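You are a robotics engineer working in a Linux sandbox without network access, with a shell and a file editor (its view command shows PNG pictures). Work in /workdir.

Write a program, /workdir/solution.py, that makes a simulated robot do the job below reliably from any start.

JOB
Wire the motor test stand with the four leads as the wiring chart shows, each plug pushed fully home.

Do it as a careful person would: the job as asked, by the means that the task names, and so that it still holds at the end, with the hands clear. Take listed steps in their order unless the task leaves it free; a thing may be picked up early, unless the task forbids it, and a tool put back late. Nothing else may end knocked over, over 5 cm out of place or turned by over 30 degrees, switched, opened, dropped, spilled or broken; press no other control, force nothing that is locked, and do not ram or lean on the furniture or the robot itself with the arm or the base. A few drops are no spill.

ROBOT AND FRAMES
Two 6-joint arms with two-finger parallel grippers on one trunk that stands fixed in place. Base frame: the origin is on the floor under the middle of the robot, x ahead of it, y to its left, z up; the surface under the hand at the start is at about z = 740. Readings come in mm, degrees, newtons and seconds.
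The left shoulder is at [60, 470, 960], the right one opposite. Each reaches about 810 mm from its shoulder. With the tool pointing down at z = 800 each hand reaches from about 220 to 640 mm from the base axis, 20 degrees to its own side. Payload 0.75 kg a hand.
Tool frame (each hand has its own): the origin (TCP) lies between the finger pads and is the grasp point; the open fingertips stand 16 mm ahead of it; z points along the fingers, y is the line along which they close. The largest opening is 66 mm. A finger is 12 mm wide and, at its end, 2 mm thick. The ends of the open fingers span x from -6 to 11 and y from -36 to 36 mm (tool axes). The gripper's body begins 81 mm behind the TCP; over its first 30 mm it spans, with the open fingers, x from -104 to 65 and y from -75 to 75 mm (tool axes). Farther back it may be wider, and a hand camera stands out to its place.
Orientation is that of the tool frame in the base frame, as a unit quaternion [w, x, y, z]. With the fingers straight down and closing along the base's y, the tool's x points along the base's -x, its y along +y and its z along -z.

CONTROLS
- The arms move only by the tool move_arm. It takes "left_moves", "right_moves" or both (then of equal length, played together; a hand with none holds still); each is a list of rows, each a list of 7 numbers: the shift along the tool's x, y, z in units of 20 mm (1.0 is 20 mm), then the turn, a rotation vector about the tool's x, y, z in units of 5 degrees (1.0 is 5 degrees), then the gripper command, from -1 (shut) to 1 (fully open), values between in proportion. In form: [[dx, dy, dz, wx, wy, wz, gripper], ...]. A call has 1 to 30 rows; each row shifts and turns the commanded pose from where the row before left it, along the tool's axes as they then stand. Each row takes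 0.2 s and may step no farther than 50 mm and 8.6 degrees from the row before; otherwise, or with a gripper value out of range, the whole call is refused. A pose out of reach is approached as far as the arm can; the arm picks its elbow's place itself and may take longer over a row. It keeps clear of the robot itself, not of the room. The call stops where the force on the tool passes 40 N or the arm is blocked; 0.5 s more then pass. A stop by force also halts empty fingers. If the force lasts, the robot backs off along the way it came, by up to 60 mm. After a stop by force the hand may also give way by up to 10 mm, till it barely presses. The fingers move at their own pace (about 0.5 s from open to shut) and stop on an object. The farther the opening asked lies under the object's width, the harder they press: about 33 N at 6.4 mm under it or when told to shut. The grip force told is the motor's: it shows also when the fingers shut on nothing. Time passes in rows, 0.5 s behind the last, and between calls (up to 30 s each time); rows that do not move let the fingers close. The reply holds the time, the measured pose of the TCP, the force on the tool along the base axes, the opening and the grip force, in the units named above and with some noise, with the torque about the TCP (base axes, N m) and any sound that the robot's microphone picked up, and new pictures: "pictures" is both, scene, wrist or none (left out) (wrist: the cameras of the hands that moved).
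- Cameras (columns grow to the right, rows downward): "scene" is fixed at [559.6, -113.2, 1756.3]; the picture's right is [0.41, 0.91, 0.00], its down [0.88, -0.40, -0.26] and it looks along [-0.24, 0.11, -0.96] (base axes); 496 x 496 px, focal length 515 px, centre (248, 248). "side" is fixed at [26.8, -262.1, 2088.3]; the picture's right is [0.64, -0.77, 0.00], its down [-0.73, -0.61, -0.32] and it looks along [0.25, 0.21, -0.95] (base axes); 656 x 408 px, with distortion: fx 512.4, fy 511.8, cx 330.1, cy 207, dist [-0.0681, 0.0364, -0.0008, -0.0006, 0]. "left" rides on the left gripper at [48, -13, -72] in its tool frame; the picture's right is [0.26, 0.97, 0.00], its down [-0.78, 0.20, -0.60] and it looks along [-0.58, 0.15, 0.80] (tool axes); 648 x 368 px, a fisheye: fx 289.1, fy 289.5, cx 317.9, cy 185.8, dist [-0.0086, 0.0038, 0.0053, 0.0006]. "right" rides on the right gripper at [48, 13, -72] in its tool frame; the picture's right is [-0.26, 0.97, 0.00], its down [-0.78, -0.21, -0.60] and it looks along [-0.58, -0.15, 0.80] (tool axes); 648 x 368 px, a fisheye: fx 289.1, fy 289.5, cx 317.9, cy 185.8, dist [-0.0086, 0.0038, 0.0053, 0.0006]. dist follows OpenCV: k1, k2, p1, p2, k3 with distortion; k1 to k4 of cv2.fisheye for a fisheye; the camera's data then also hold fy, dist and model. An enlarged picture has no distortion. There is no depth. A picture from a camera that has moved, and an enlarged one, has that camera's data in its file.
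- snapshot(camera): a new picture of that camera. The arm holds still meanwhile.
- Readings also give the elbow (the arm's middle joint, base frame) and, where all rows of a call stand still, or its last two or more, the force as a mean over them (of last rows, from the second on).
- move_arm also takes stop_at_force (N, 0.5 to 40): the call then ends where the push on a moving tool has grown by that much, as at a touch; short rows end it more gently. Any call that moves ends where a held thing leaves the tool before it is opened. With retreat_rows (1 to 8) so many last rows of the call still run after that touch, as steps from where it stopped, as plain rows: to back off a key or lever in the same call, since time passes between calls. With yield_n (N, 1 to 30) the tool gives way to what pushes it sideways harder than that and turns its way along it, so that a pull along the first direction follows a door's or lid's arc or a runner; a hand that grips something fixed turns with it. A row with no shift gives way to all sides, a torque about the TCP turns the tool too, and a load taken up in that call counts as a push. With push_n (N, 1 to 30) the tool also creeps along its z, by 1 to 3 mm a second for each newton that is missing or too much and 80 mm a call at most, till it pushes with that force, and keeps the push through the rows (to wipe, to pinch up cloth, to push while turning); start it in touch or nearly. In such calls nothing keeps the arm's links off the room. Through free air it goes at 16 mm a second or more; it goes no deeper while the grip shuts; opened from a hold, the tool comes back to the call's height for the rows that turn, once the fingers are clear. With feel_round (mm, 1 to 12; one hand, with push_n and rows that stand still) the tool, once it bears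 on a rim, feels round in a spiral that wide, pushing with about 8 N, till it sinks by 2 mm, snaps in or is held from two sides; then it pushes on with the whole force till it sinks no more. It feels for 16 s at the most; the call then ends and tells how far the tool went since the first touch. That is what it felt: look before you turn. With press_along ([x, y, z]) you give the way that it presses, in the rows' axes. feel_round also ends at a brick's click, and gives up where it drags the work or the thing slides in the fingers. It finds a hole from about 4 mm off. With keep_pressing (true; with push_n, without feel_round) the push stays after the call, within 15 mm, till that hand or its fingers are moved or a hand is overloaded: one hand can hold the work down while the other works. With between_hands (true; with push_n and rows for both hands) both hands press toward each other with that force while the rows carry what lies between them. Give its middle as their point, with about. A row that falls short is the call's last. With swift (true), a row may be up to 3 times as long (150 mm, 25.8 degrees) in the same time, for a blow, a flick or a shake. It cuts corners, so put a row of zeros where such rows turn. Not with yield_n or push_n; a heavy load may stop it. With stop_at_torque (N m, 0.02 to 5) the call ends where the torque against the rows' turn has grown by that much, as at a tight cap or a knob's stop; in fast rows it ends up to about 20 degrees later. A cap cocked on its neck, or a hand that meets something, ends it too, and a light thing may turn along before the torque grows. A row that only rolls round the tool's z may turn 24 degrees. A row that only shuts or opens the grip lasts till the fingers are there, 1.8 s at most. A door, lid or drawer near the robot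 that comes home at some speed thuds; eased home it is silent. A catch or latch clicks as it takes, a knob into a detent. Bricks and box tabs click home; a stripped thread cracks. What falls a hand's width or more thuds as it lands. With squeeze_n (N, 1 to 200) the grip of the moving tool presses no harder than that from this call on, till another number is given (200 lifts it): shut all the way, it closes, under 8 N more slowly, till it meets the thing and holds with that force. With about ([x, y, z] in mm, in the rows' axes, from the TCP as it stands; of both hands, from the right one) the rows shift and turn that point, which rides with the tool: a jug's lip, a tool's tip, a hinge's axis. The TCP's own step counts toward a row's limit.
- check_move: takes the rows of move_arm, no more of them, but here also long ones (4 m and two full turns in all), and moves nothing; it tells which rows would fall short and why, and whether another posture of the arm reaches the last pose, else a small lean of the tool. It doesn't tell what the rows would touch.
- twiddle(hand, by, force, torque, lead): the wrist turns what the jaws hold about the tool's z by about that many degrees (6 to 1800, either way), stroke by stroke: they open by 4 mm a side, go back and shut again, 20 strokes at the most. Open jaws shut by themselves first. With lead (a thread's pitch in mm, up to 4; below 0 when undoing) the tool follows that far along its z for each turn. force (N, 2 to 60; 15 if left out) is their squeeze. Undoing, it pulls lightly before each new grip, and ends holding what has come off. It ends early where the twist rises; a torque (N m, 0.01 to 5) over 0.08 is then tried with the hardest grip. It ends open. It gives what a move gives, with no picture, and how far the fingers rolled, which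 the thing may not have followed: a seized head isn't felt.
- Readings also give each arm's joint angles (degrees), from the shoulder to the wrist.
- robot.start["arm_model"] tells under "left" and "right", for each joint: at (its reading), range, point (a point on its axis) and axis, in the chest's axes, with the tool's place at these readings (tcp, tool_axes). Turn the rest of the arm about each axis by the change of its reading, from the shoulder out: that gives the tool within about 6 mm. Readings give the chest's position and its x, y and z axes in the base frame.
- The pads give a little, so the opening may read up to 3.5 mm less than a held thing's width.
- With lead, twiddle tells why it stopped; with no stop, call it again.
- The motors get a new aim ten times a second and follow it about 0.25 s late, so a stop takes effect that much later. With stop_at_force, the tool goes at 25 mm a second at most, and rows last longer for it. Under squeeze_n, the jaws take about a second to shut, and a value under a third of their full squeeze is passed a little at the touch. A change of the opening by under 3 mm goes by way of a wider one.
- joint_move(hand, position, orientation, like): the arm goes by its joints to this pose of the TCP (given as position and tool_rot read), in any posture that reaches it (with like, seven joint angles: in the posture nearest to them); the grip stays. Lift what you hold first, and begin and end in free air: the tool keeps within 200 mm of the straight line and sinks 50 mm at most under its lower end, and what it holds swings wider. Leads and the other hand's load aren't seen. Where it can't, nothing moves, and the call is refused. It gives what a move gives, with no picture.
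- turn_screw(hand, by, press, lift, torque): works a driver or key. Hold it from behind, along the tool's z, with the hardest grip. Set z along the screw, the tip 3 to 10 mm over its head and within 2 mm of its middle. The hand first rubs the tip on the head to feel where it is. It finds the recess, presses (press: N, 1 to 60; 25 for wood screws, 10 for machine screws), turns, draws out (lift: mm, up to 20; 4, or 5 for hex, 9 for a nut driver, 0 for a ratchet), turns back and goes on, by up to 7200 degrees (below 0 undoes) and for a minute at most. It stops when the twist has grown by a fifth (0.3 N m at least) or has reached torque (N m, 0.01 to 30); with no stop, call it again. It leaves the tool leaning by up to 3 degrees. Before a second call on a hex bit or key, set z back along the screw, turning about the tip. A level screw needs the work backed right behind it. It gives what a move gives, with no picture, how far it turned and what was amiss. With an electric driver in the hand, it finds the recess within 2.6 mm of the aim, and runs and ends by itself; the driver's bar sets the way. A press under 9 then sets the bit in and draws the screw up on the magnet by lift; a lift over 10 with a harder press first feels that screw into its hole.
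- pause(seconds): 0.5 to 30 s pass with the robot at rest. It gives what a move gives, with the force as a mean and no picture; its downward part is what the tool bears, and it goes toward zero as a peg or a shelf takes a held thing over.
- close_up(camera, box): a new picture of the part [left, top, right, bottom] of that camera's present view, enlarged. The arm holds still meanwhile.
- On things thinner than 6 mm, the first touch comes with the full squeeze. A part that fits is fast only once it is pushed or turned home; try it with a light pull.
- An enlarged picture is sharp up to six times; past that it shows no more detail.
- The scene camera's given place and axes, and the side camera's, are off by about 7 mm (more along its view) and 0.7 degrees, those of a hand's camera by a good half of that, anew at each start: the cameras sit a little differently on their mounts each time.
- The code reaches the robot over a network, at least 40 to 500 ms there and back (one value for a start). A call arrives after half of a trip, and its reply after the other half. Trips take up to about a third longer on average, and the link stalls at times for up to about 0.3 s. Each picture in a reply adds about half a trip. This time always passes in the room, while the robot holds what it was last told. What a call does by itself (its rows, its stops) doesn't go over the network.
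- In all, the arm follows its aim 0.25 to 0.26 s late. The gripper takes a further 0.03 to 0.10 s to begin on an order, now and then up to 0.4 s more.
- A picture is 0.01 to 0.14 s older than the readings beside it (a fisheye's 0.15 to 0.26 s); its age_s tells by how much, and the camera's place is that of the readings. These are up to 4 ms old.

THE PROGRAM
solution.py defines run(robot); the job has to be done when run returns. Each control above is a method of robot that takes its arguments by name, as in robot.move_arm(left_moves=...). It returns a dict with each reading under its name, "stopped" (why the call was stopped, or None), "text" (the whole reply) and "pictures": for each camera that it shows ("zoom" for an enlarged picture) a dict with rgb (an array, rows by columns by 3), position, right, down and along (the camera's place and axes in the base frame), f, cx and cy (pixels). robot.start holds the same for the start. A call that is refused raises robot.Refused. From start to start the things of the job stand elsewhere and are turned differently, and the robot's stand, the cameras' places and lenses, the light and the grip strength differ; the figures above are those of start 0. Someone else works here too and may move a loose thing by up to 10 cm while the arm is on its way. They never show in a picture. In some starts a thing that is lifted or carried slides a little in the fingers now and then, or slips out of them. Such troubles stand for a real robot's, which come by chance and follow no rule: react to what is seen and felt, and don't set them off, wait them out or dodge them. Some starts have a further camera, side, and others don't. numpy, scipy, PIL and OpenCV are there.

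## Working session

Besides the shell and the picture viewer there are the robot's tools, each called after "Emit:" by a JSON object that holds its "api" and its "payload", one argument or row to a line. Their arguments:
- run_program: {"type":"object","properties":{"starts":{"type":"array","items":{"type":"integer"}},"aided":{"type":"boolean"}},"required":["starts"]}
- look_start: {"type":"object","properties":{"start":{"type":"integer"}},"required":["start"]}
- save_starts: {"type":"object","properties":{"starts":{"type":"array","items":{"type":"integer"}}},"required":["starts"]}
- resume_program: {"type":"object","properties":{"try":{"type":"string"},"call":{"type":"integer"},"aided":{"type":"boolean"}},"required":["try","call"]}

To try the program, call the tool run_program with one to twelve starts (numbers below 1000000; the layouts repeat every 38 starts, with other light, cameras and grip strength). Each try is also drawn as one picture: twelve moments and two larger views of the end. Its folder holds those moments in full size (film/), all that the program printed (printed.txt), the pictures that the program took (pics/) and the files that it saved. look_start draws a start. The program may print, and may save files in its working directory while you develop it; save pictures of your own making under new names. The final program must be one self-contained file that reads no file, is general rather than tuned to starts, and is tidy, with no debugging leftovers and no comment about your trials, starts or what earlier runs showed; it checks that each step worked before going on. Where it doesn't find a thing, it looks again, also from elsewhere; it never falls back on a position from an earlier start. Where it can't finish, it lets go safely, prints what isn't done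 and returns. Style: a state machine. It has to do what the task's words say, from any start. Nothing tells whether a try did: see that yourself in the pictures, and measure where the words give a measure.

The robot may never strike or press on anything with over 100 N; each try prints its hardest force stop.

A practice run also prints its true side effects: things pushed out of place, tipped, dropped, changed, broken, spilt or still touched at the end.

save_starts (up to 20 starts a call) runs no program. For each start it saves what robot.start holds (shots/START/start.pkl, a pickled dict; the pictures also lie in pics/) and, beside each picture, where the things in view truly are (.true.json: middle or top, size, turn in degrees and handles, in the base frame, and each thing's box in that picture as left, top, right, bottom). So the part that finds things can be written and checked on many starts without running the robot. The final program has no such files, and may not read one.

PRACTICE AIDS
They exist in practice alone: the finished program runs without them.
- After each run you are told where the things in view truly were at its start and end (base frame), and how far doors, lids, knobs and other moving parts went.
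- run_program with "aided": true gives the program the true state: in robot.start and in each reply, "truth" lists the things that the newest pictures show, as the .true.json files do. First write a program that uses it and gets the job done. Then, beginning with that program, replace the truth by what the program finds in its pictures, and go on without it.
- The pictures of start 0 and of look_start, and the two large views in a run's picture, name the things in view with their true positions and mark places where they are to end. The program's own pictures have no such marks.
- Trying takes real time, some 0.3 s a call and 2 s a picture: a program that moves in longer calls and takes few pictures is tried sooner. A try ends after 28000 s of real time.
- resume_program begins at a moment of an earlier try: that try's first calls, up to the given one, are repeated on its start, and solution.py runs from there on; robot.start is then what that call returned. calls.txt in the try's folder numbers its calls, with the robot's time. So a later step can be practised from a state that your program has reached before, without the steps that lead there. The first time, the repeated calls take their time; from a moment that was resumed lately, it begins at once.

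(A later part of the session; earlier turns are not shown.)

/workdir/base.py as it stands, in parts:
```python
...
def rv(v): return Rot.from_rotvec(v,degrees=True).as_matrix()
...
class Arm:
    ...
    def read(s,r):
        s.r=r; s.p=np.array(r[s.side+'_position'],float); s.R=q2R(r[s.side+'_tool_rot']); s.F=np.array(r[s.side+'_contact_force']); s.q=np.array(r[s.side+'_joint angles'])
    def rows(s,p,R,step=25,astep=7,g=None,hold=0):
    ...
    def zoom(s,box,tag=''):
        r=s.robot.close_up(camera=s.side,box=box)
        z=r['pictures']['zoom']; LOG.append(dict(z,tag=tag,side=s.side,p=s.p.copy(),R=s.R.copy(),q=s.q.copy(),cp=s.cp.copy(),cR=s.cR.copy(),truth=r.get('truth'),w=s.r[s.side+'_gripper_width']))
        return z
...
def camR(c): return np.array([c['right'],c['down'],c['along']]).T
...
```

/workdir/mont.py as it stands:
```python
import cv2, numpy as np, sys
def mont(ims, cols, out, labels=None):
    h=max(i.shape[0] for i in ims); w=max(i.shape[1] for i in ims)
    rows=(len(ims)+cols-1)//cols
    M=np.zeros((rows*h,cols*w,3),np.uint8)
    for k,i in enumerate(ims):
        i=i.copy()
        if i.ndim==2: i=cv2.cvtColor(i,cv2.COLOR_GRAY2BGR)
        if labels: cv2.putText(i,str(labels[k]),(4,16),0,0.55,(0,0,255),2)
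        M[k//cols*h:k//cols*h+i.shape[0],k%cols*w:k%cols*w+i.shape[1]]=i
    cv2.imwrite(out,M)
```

Emit:
{"api": "run_program", "payload": {
  "starts": [9],
  "aided": true
}}

```text
start 9: the program ran to its end; ended at 121 s after 63 calls; force stops 1, the hardest at 40 N; side effects: none; picture: runs/005_start9/film.png
truly, at the start (base frame, mm): orange lead middle [433.0, -62.0, 745.0]; orange plug middle [455.0, 140.0, 750.0], turned -8.0 degrees; orange plug middle [428.0, -265.0, 750.0], turned -177.0 degrees; grey lead middle [362.0, 140.0, 744.0]; grey plug middle [340.0, 321.0, 748.0], turned 10.0 degrees; grey plug middle [368.0, -42.0, 748.0], turned -179.0 degrees; yellow lead middle [330.0, -37.0, 743.0]; yellow plug middle [310.0, 213.0, 748.0], turned 11.0 degrees; yellow plug middle [317.0, -289.0, 748.0], turned 176.0 degrees; green lead middle [398.0, -81.0, 743.0]; green plug middle [410.0, 231.0, 747.0], turned -2.0 degrees; green plug middle [384.0, -393.0, 747.0], turned 177.0 degrees
truly, at the end (base frame, mm): orange lead middle [433.0, -62.0, 745.0]; orange plug middle [455.0, 140.0, 750.0], turned -8.0 degrees; orange plug middle [428.0, -265.0, 750.0], turned -177.0 degrees; grey lead middle [362.0, 140.0, 744.0]; grey plug middle [340.0, 321.0, 748.0], turned 10.0 degrees; grey plug middle [368.0, -42.0, 748.0], turned -179.0 degrees; yellow lead middle [330.0, -37.0, 743.0]; yellow plug middle [310.0, 213.0, 748.0], turned 11.0 degrees; yellow plug middle [317.0, -289.0, 748.0], turned 176.0 degrees; green lead middle [398.0, -81.0, 743.0]; green plug middle [410.0, 231.0, 747.0], turned -2.0 degrees; green plug middle [384.0, -393.0, 747.0], turned 177.0 degrees; wiring chart middle [778.0, 140.0, 873.0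], turned -89.0 degrees
213.   826.14] err [ 36.46 -33.8  -10.34] [-0.66  0.22 11.14] F [-4.3  7.4  1.7] q [ 51.4  21.6   0.  112.3 -19.8  40.4  77. ] w 66.0 None t 62.8
left cmd [307.96 201.42 825.27] err [ 35.94 -38.22 -11.97] [-0.79  0.58 10.69] F [-6.   8.6  1.6] q [ 53.6  38.    0.   85.1 -13.8  77.5 149.5] w 66.0 None t 66.9
left cmd [305.98 224.05 825.27] err [ 30.72 -38.75 -15.97] [-0.41  1.23 11.23] F [-0.2 -3.5 -3.1] q [ 41.7  15.9   0.  127.8  32.7  15.2 -46.9] w 66.0 None t 73.1
left cmd [411.84 231.   825.14] err [ 26.56 -19.4  -13.64] [-0.82  0.92 10.66] F [-6.9  4.3  2.5] q [ 38.7  27.9   0.  101.9 -15.3  41.5  60.2] w 66.0 None t 77.0
left cmd [407.96 219.42 824.27] err [ 31.04 -19.82 -13.87] [-0.69  0.67 10.63] F [-10.5   8.9   2.5] q [ 42.7  44.7   0.   72.8 -17.3  80.5 138.7] w 66.0 None t 81.1
left cmd [405.98 242.05 824.27] err [ 22.32 -20.95 -16.17] [-0.83  1.36 11.  ] F [-6.   1.   1.3] q [ 27.8  23.    0.  115.3  35.5  24.6 -61.2] w 66.0 None t 87.2
left cmd [330. 300. 950.] err [ 18.  -30.5 -22.6] [-0.23  1.38 10.91] F [-0.5  0.1 -4.3] q [ 34.2   4.4   0.  110.7   1.2  65.8  44.6] w 66.0 None t 90.7
right cmd [ 380. -150.  950.] err [-4.5 -2.8 -1.3] [-0.4   0.66  0.28] F [-6.1 -7.9 -1.4] q [ 51.9  12.4   0.   97.8 -17.9  59.1  59.4] w 66.0 None t 93.3
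right cmd [400. -30. 930.] err [-3.6 -3.8 -2. ] [-0.5   0.57  0.1 ] F [ -6.9 -13.   -1.4] q [ 61.4  32.    0.   73.6 -29.2  62.9  72. ] w 66.0 None t 96.1
right cmd [ 400. -250.  900.] err [-3.2  2.4 -2.6] [-0.09  0.66  0.16] F [ 6.1  6.1 -1.5] q [ 34.6   0.9   0.  130.1  -9.1  14.8  12.5] w 66.0 None t 99.8
right cmd [400. -20. 900.] err [-0.6 -2.7 -0.7] [-0.38  0.3   0.2 ] F [ -7.3 -17.5  -0.8] q [ 64.5  48.6   0.   51.  -34.9  85.   98.8] w 66.0 None t 103.5
right cmd [ 430. -120.  860.] err [-3.7  1.5 -6.8] [-0.71  0.46  0.17] F [ 5.5  9.5 -5.3] q [ 58.7  29.1   0.  105.2 -73.5  42.8 114.5] w 66.0 None t 106.3
right cmd [ 380. -200.  900.] err [-3.7 -0.9 -7.9] [-0.57  0.69  0.11] F [-1.8 -0.6 -4.8] q [40.4 18.2  0.  98.4  0.  64.3 40.2] w 66.0 None t 109.2
left cmd [380. 120. 880.] err [ 52.7 -18.8 -14.1] [-0.57  0.92 11.25] F [-9.8  9.1  0.1] q [44.3 39.8  0.  67.1  1.2 73.4 55. ] w 66.0 None t 111.6
right cmd [380. -60. 930.] err [-6.5  0.6 -1.1] [-0.16  0.46  0.17] F [-8.7 -6.4  0.1] q [ 41.9  19.9   0.   97.9  44.8  43.  -76.5] w 66.0 None t 115.7
left cmd [380. 120. 880.] err [ 53.4 -20.1 -14. ] [-0.58  0.86 10.89] F [-1.4  1.1  1.2] q [ 44.3  40.    0.   66.6   1.2  73.4 134.9] w 21.0 None t 120.0
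```

```bash
cd /workdir; cat runs/005_start9/printed.txt | cut -c1-260| head -24; python3 -c "
from mont import *
import glob
f=sorted(glob.glob('runs/005_start9/pics/*zoom.png'))
print(len(f))
mont([cv2.imread(k) for k in f[:9]],3,'v/a.png')
mont([cv2.resize(cv2.imread(k),(486,486)) for k in f[9:21]],4,'v/b.png')
mont([cv2.imread(k) for k in f[21:]],3,'v/c.png')
"
```

```text
right cmd [ 330. -300.  950.] err [-1.4  3.3 -0.4] [0.34 0.23 0.11] F [8.1 5.  1.3] q [ 32.6  -3.3   0.  115.6   0.4  67.8  32.3] w 66.0 None t 2.8
left cmd [330. 150. 950.] err [ 0.1 -3.   7.2] [-0.34 -0.34 -0.11] F [ 0.7 -1.9  4.1] q [50.1 14.1  0.  91.3  0.  74.3 50. ] w 66.0 None t 4.8
left cmd [380. 150. 950.] err [ 0.9  0.2 -5. ] [0.43 0.66 0.19] F [ 8.5 -8.4  0.1] q [ 51.6  13.8   0.   96.5 -17.9  59.2  59.5] w 66.0 None t 6.6
left cmd [400.  30. 930.] err [0.3 1.7 1.1] [0.55 0.45 0.15] F [-6.3 11.9 -1.1] q [ 61.2  32.6   0.   72.  -29.   63.8  71.5] w 66.0 None t 9.4
left cmd [400. 280. 930.] err [ 1.1 -4.5 -0.9] [0.   0.45 0.  ] F [ 6.2 -7.1 -0.5] q [ 38.8  -0.7   0.  122.5 -29.9  38.3  59.2] w 66.0 None t 13.2
left cmd [400. 250. 900.] err [ 0.3 -3.2  4.8] [-0.65 -0.53 -0.06] F [-0.7 -2.3  3.7] q [ 34.4   0.3   0.  129.7  -8.9  14.6  12.1] w 66.0 None t 15.9
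left cmd [400.  50. 900.] err [1.5 1.5 1.7] [ 0.16 -0.14 -0.3 ] F [-6.  14.1  0.7] q [ 63.1  41.8   0.   63.5 -35.8  79.2 101.1] w 66.0 None t 19.4
left cmd [430. 140. 860.] err [-2.4 -1.8 -4. ] [ 0.76  0.46 -0.28] F [ 5.9 -9.3 -4.8] q [ 57.1  26.7   0.  109.2 -76.2  41.3 116.4] w 66.0 None t 22.2
left cmd [440. 330. 840.] err [ 0.4 -4.7 -2.8] [-0.15  0.9  -0.46] F [ 4.4 -5.4 -5.9] q [  33.2   16.7    0.   140.2 -132.2   36.2  159.1] w 66.0 None t 25.5
left cmd [440. 380. 860.] err [  0.1 -29.4 -12.6] [-1.52 -4.23 14.65] F [ 5.7 -3.8 -6.6] q [  18.8   10.1    0.   143.1 -173.    22.8  175.6] w 66.0 None t 27.4
left cmd [480. 310. 900.] err [ 11.  -10.5  -4.6] [-1.24 -4.28 15.35] F [-7.3  5.2  0.6] q [ 31.9  18.8   0.  102.  -33.1  49.8  87.5] w 66.0 None t 30.8
left cmd [400. 250. 900.] err [ 31.9 -27.6  -7.9] [-1.04 -4.72 15.18] F [-8.3  5.5 -0.5] q [34.7 20.6  0.  94.7 -2.7 60.6 51.1] w 66.0 None t 33.2
left cmd [456.84 140.   828.14] err [ 63.36 -12.3    1.16] [-0.91 -4.02 14.83] F [-10.4  10.6   1.7] q [ 41.8  44.8   0.   67.2 -17.8  57.5  65. ] w 66.0 None t 35.6
left cmd [452.96 128.42 827.27] err [ 63.64  -7.42 -11.67] [-1.51 -1.84 -5.51] F [ 8.4 -7.8 -3. ] q [ 44.8  72.    0.   17.7 -22.1 100.  117.7] w 66.0 None t 39.0
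left cmd [450.98 151.05 827.27] err [ 41.92 -10.35 -17.07] [-0.56  1.74 11.01] F [ 3.9 -2.2  2.6] q [ 32.8  36.4   0.   89.3  21.8  34.5 -41.8] w 65.4 stopped in row 21 (left hand): the force on the tool passed its limit at 40 N (the readings are from after th
left cmd [341.84 321.   826.14] err [ 16.26 -34.9  -16.44] [-0.59  1.03 11.5 ] F [ 8.  -3.4 -4.9] q [ 37.4  13.5   0.  127.7 -20.1  30.7  65.6] w 66.0 None t 48.5
left cmd [337.96 309.42 825.27] err [ 14.14 -34.72 -13.37] [-0.95  0.6  10.69] F [-6.7  5.2  1.5] q [ 43.2  26.5   0.  107.2 -18.4  65.  144.3] w 66.0 None t 52.6
left cmd [335.98 332.05 825.27] err [  8.92 -37.05 -13.37] [-1.04  0.73 10.63] F [-7.1  2.   0.8] q [ 22.1   8.9   0.  139.3  55.1  19.6 -87.8] w 66.0 None t 58.8
left cmd [311.84 213.   826.14] err [ 36.46 -33.8  -10.34] [-0.66  0.22 11.14] F [-4.3  7.4  1.7] q [ 51.4  21.6   0.  112.3 -19.8  40.4  77. ] w 66.0 None t 62.8
left cmd [307.96 201.42 825.27] err [ 35.94 -38.22 -11.97] [-0.79  0.58 10.69] F [-6.   8.6  1.6] q [ 53.6  38.    0.   85.1 -13.8  77.5 149.5] w 66.0 None t 66.9
left cmd [305.98 224.05 825.27] err [ 30.72 -38.75 -15.97] [-0.41  1.23 11.23] F [-0.2 -3.5 -3.1] q [ 41.7  15.9   0.  127.8  32.7  15.2 -46.9] w 66.0 None t 73.1
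left cmd [411.84 231.   825.14] err [ 26.56 -19.4  -13.64] [-0.82  0.92 10.66] F [-6.9  4.3  2.5] q [ 38.7  27.9   0.  101.9 -15.3  41.5  60.2] w 66.0 None t 77.0
left cmd [407.96 219.42 824.27] err [ 31.04 -19.82 -13.87] [-0.69  0.67 10.63] F [-10.5   8.9   2.5] q [ 42.7  44.7   0.   72.8 -17.3  80.5 138.7] w 66.0 None t 81.1
left cmd [405.98 242.05 824.27] err [ 22.32 -20.95 -16.17] [-0.83  1.36 11.  ] F [-6.   1.   1.3] q [ 27.8  23.    0.  115.3  35.5  24.6 -61.2] w 66.0 None t 87.2
29
```

View /workdir/v/a.png

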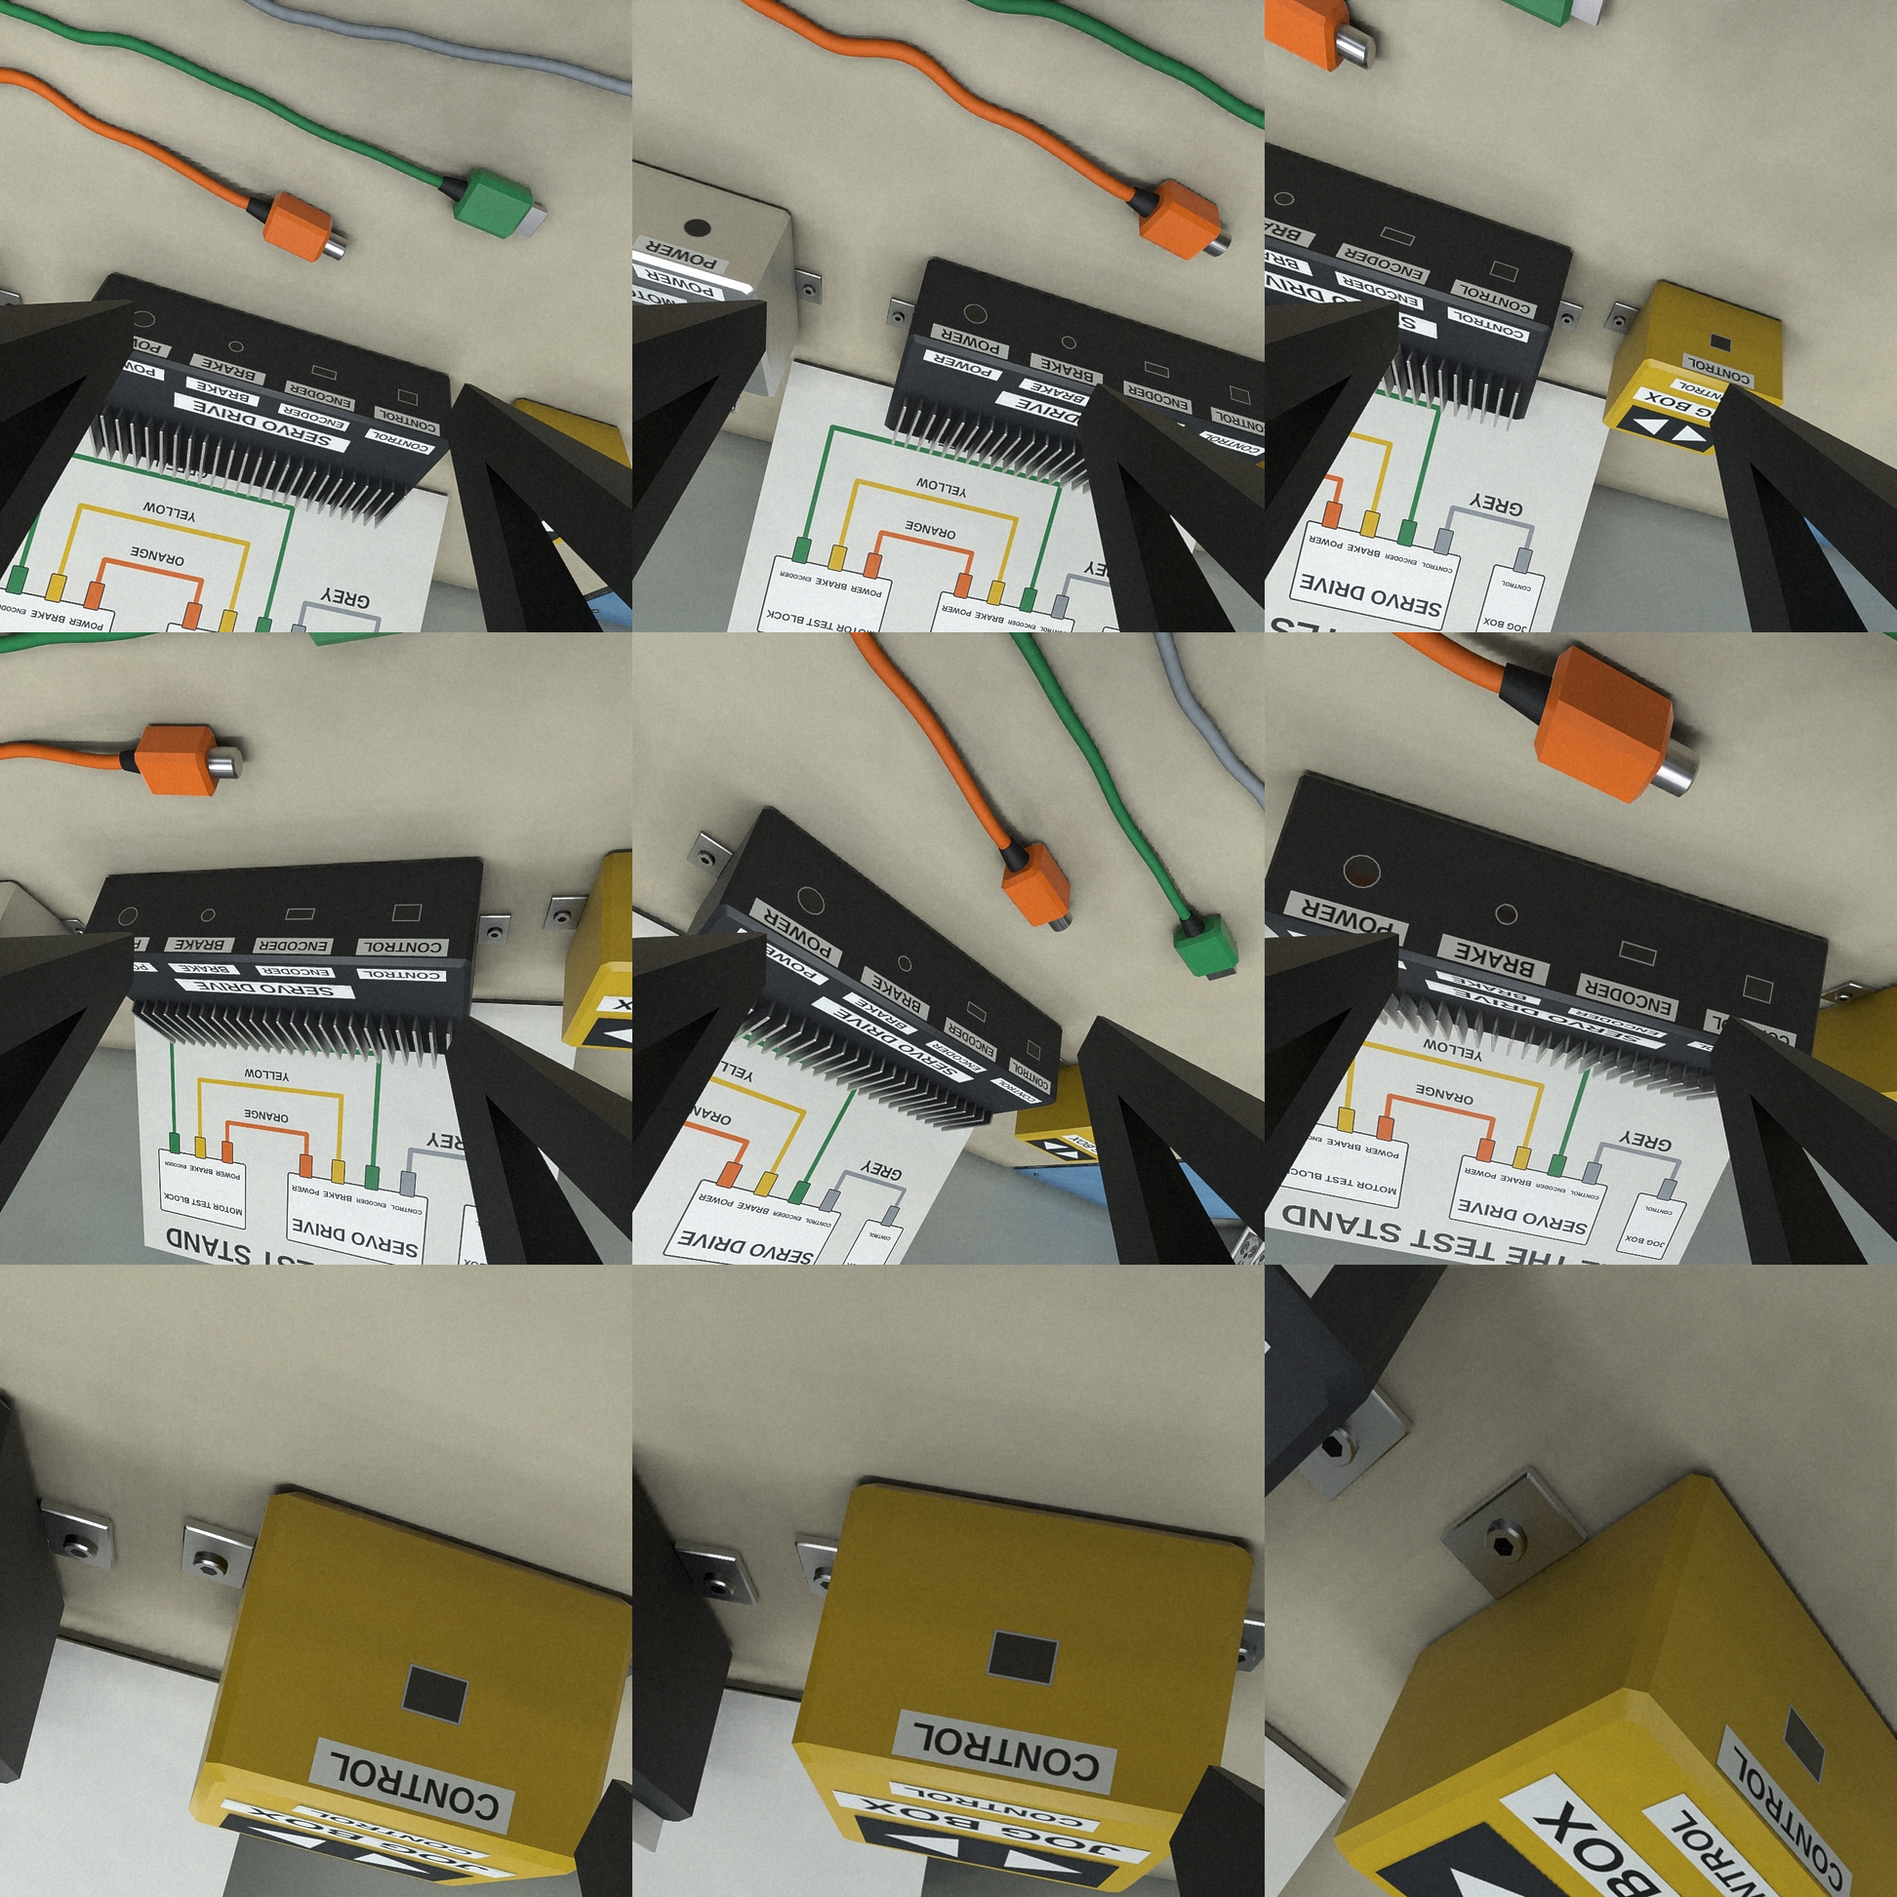

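View /workdir/v/c.png

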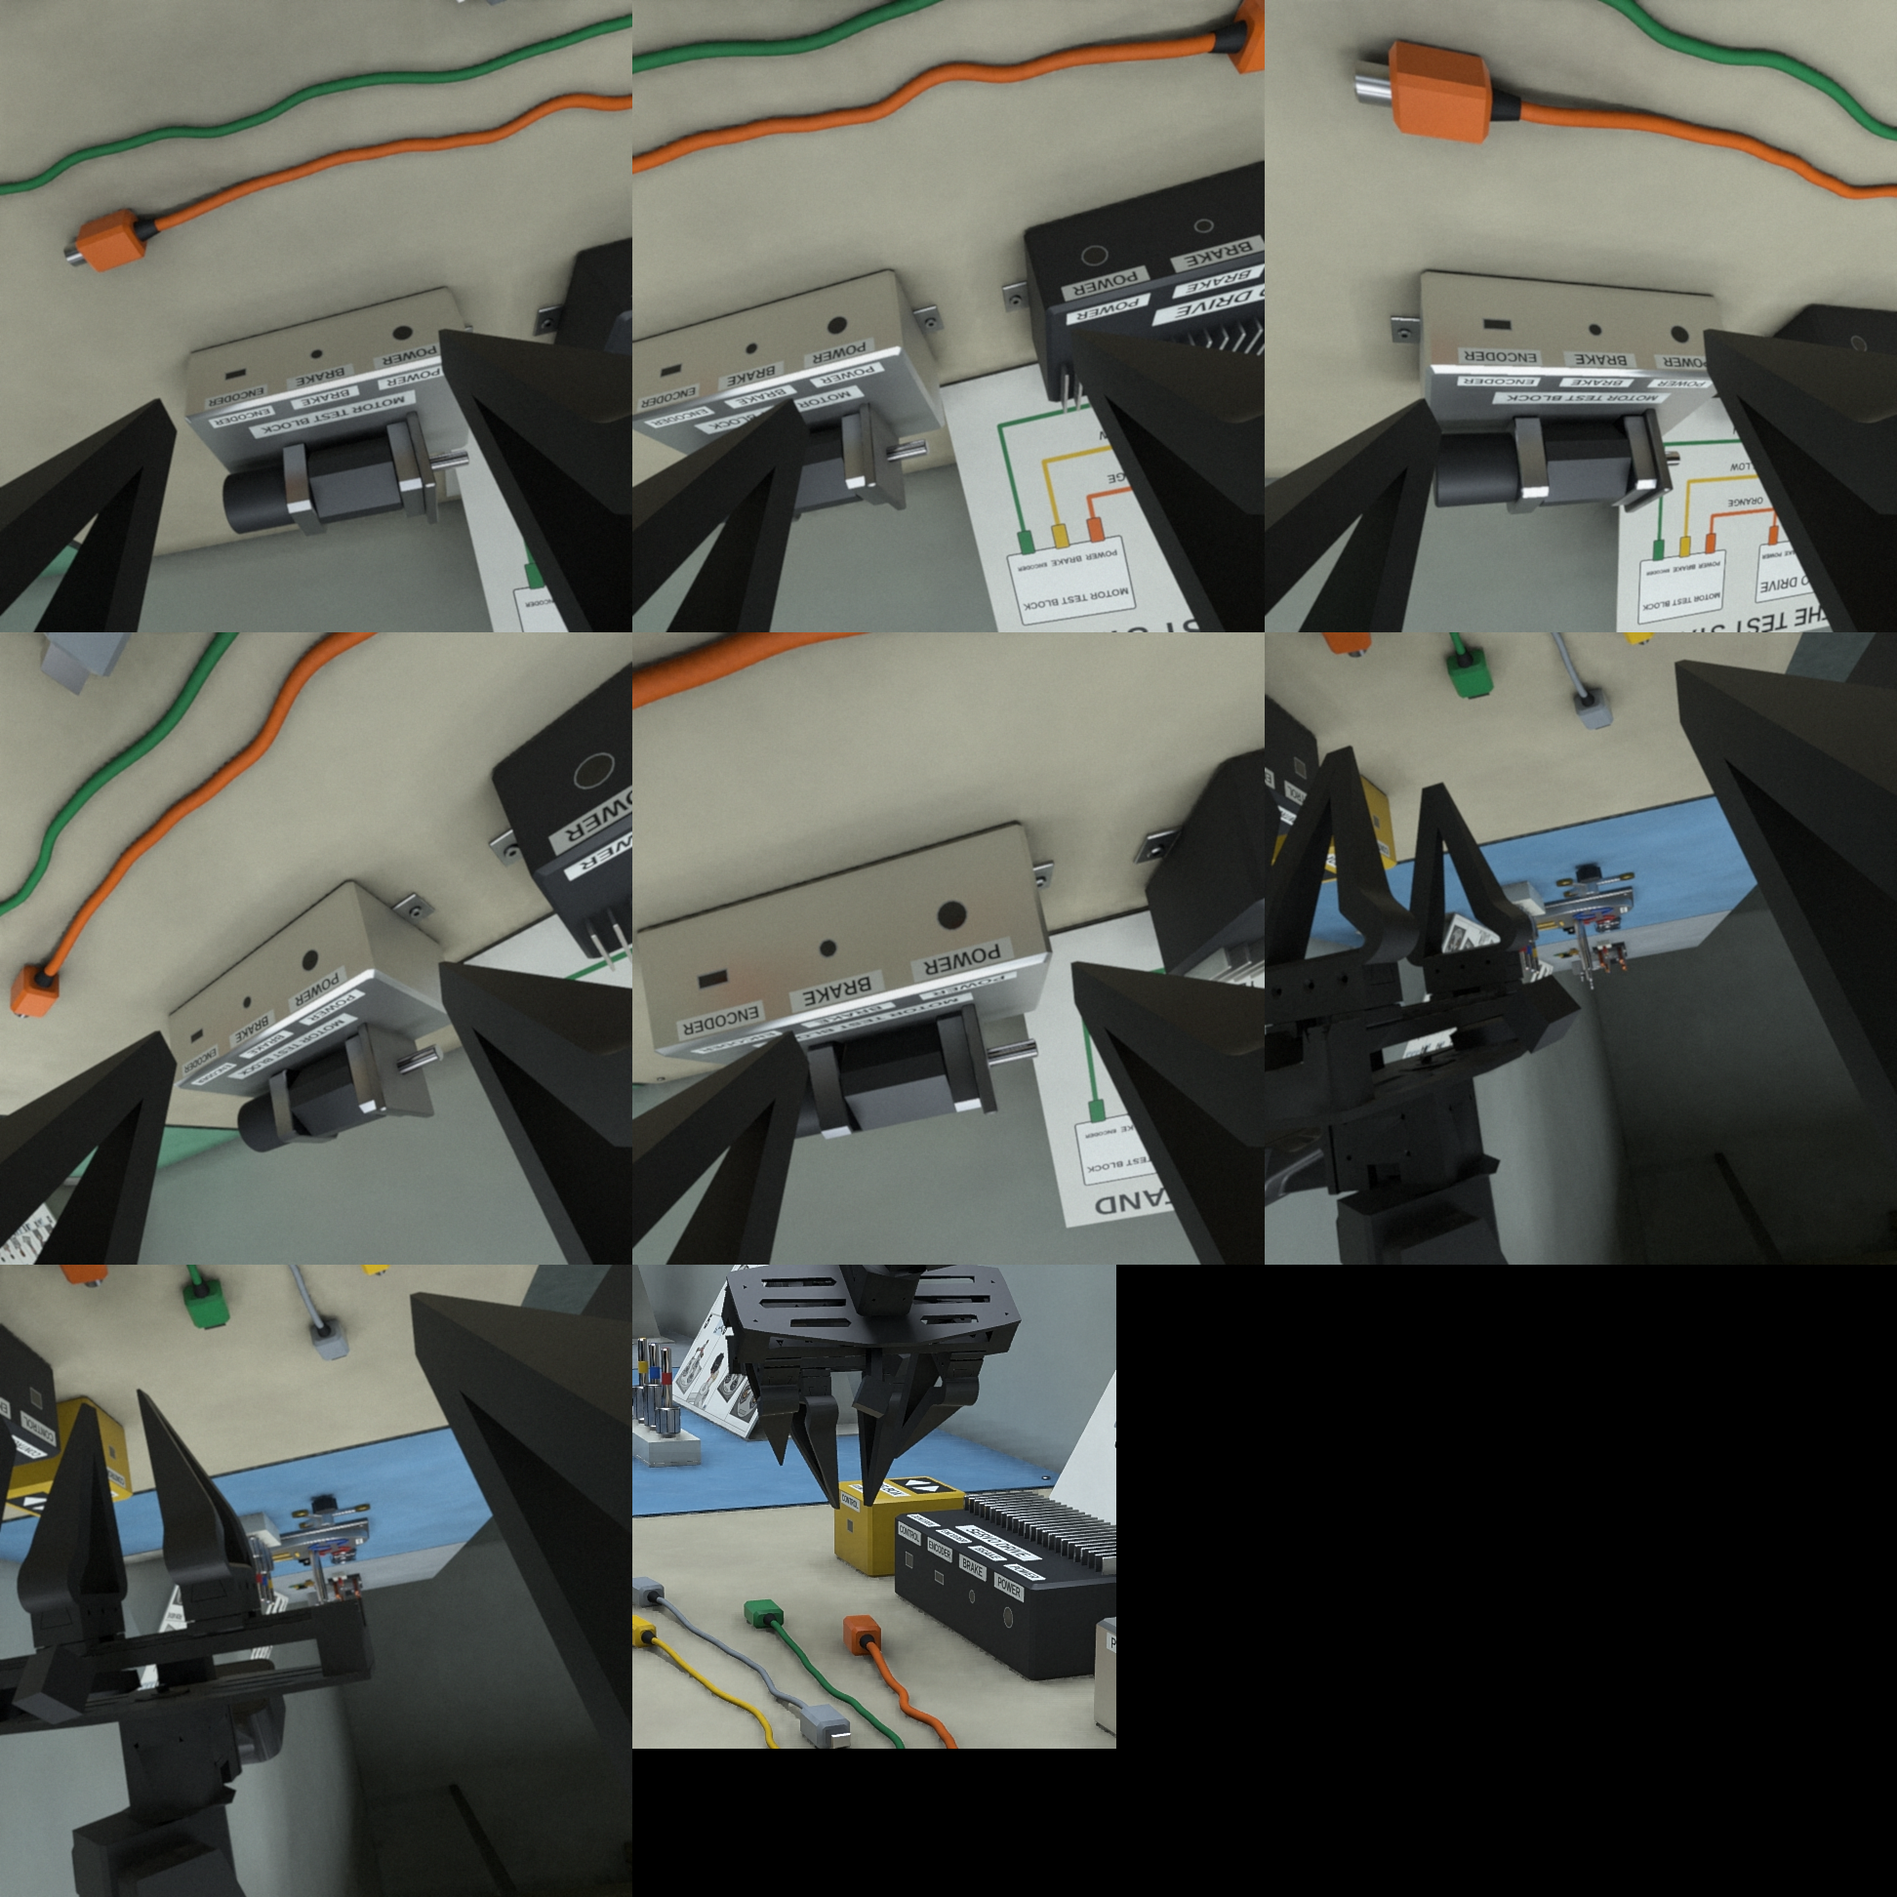

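```bash
cd /workdir; cat > geo.py <<'E'
from base import *
from mont import mont
def load(run): return pickle.load(open(f'runs/{run}/log.pkl','rb'))
def ray(c,u):
    u=np.atleast_2d(u).astype(float)
    return np.c_[(u[:,0]+.5-c['cx'])/c['f'],(u[:,1]+.5-c['cy'])/c['f'],np.ones(len(u))]@camR(c).T
def onz(c,u,z=740):
    d=ray(c,u); return c['position']+d*((z-c['position'][2])/d[:,2])[:,None]
def proj(c,P):
    X=(np.array(P)-c['position'])@camR(c)
    return np.stack([c['f']*X[...,0]/X[...,2]+c['cx']-.5,c['f']*X[...,1]/X[...,2]+c['cy']-.5],-1)
def rect(c,o,ex,ey,xr,yr,s=4,grid=10):
    xs=np.arange(xr[0],xr[1],np.sign(xr[1]-xr[0])/s); ys=np.arange(yr[0],yr[1],np.sign(yr[1]-yr[0])/s)
    X,Y=np.meshgrid(xs,ys); P=o+X[...,None]*ex+Y[...,None]*ey
    u=proj(c,P).astype(np.float32)
    im=cv2.remap(c['rgb'][...,::-1].copy(),u[...,0],u[...,1],cv2.INTER_CUBIC)
    im=(255*(im/255.)**0.7).astype(np.uint8)
    if grid:
        for i,x in enumerate(xs):
            if abs(x/grid-round(x/grid))<1e-6: im[::4,i]=(0,255,0); cv2.putText(im,str(round(x)),(i-8,10),0,.35,(0,0,255))
        for i,x in enumerate(ys):
            if abs(x/grid-round(x/grid))<1e-6: im[i,::4]=(0,255,0); cv2.putText(im,str(round(x)),(0,i),0,.35,(0,0,255))
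    return im
E
python3 - <<'E'
from geo import *
from scipy.optimize import least_squares
L=load('005_start9'); k=1944/1932
def U(i,pts):
    j=i if i<9 else i-21
    return np.array(pts,float)*k-[j%3*648,j//3*648]
# picks: bottom corner(-y), bottom corner(+y), sockets
picks={'servo':{3:[(110,891),(491,874),(130,932),(212,932),(305,931),(414,929)],
 4:[(783,822),(1081,1050),(825,917),(921,981),(994,1030),(1052,1068)],
 5:[(1329,788),(1862,957),(1386,887),(1534,931),(1668,970),(1790,1008)],
 0:[(116,279),(458,382),(146,324),(240,353),(329,379),(415,404)]},
 'motor':{21:[(193,360),(457,293),(239,381),(322,360),(409,339)],22:[None,(908,274),(683,377),(765,355),(853,331)],23:[(1449,276),(1746,301),(1525,330),(1624,336),(1710,340)],24:[(173,1033),(356,897),(200,1055),(251,1020),(316,977)],25:[None,(1041,838),(726,997),(843,965),(969,932)]}}
for name,pk in picks.items():
    ids=list(pk); n=len(pk[ids[0]])-2
    def unpack(x):
        o=np.r_[x[0],x[1],740]; ey=rv([0,0,x[2]])[:,1]
        P=[o-ey*x[3]/2,o+ey*x[3]/2]+[o+ey*x[4+2*j]+[0,0,x[5+2*j]] for j in range(n)]
        return o,ey,np.array(P),x[4+2*n:].reshape(-1,6)
    def cam(i,e):
        c=dict(L[i]); R=rv(e[:3]); c['position']=c['p']+R@(c['position']-c['p'])+e[3:]
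        for a in ['right','down','along']: c[a]=R@c[a]
        return c
    def res(x):
        o,ey,P,E=unpack(x); r=[]
        for i,e in zip(ids,E):
            for p,u in zip(P,pk[i]):
                if u: r+=list(proj(cam(i,e),p)-U(i,[u])[0])
            r+=list(e[:3]/3)+list(e[3:]/4)
        return r
    x0=np.r_[540,150 if name=='servo' else -120,0,200,np.c_[np.linspace(-70,70,n),[30]*n].ravel(),np.zeros(6*len(ids))]
    s=least_squares(res,x0); print(name,s.x[:4+2*n],s.cost); o,ey,P,E=unpack(s.x); print(E)
    ims=[]
    i=ids[2] if name=='servo' else 25
    ims.append(rect(cam(i,E[ids.index(i)]),o,ey,np.array([0,0,1]),(110,-110),(70,-5),5))
    i=ids[0]
    ims.append(rect(cam(i,E[ids.index(i)]),o+[0,0,60],ey,np.cross(ey,[0,0,1]),(110,-110),(70,-5),5))
    mont(ims,1,f'v/{name}.png')
mont([cv2.imread('v/servo.png'),cv2.imread('v/motor.png')],1,'v/a.png')
E
```

```text
servo [528.18 144.    -0.47 247.06 -91.7   34.37 -31.19  34.64  28.99  34.57  89.54  34.74] 15.539973308621617
[[-3.51 -0.14  1.36  3.36  0.35  3.07]
 [-3.22  4.52 -0.03  1.39 -1.16 -2.82]
 [-2.18  5.27  0.49 -4.2   1.52 -4.02]
 [-3.92  2.22 -0.01 -0.55 -0.71  1.19]]
motor [ 528.09 -170.97    0.41  190.91  -58.77   33.41   -0.47   32.94   57.78   32.69] 7.430042876636795
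[[-0.05  0.77 -0.09  2.66  0.33  0.16]
 [ 0.33  0.89 -0.14  0.09 -1.98 -1.65]
 [ 0.7   1.42  0.79 -0.85 -2.7  -0.33]
 [ 0.32  0.7  -0.07  1.96  1.    0.22]
 [ 0.57  3.01  0.67 -3.86  3.35 -0.24]]
```

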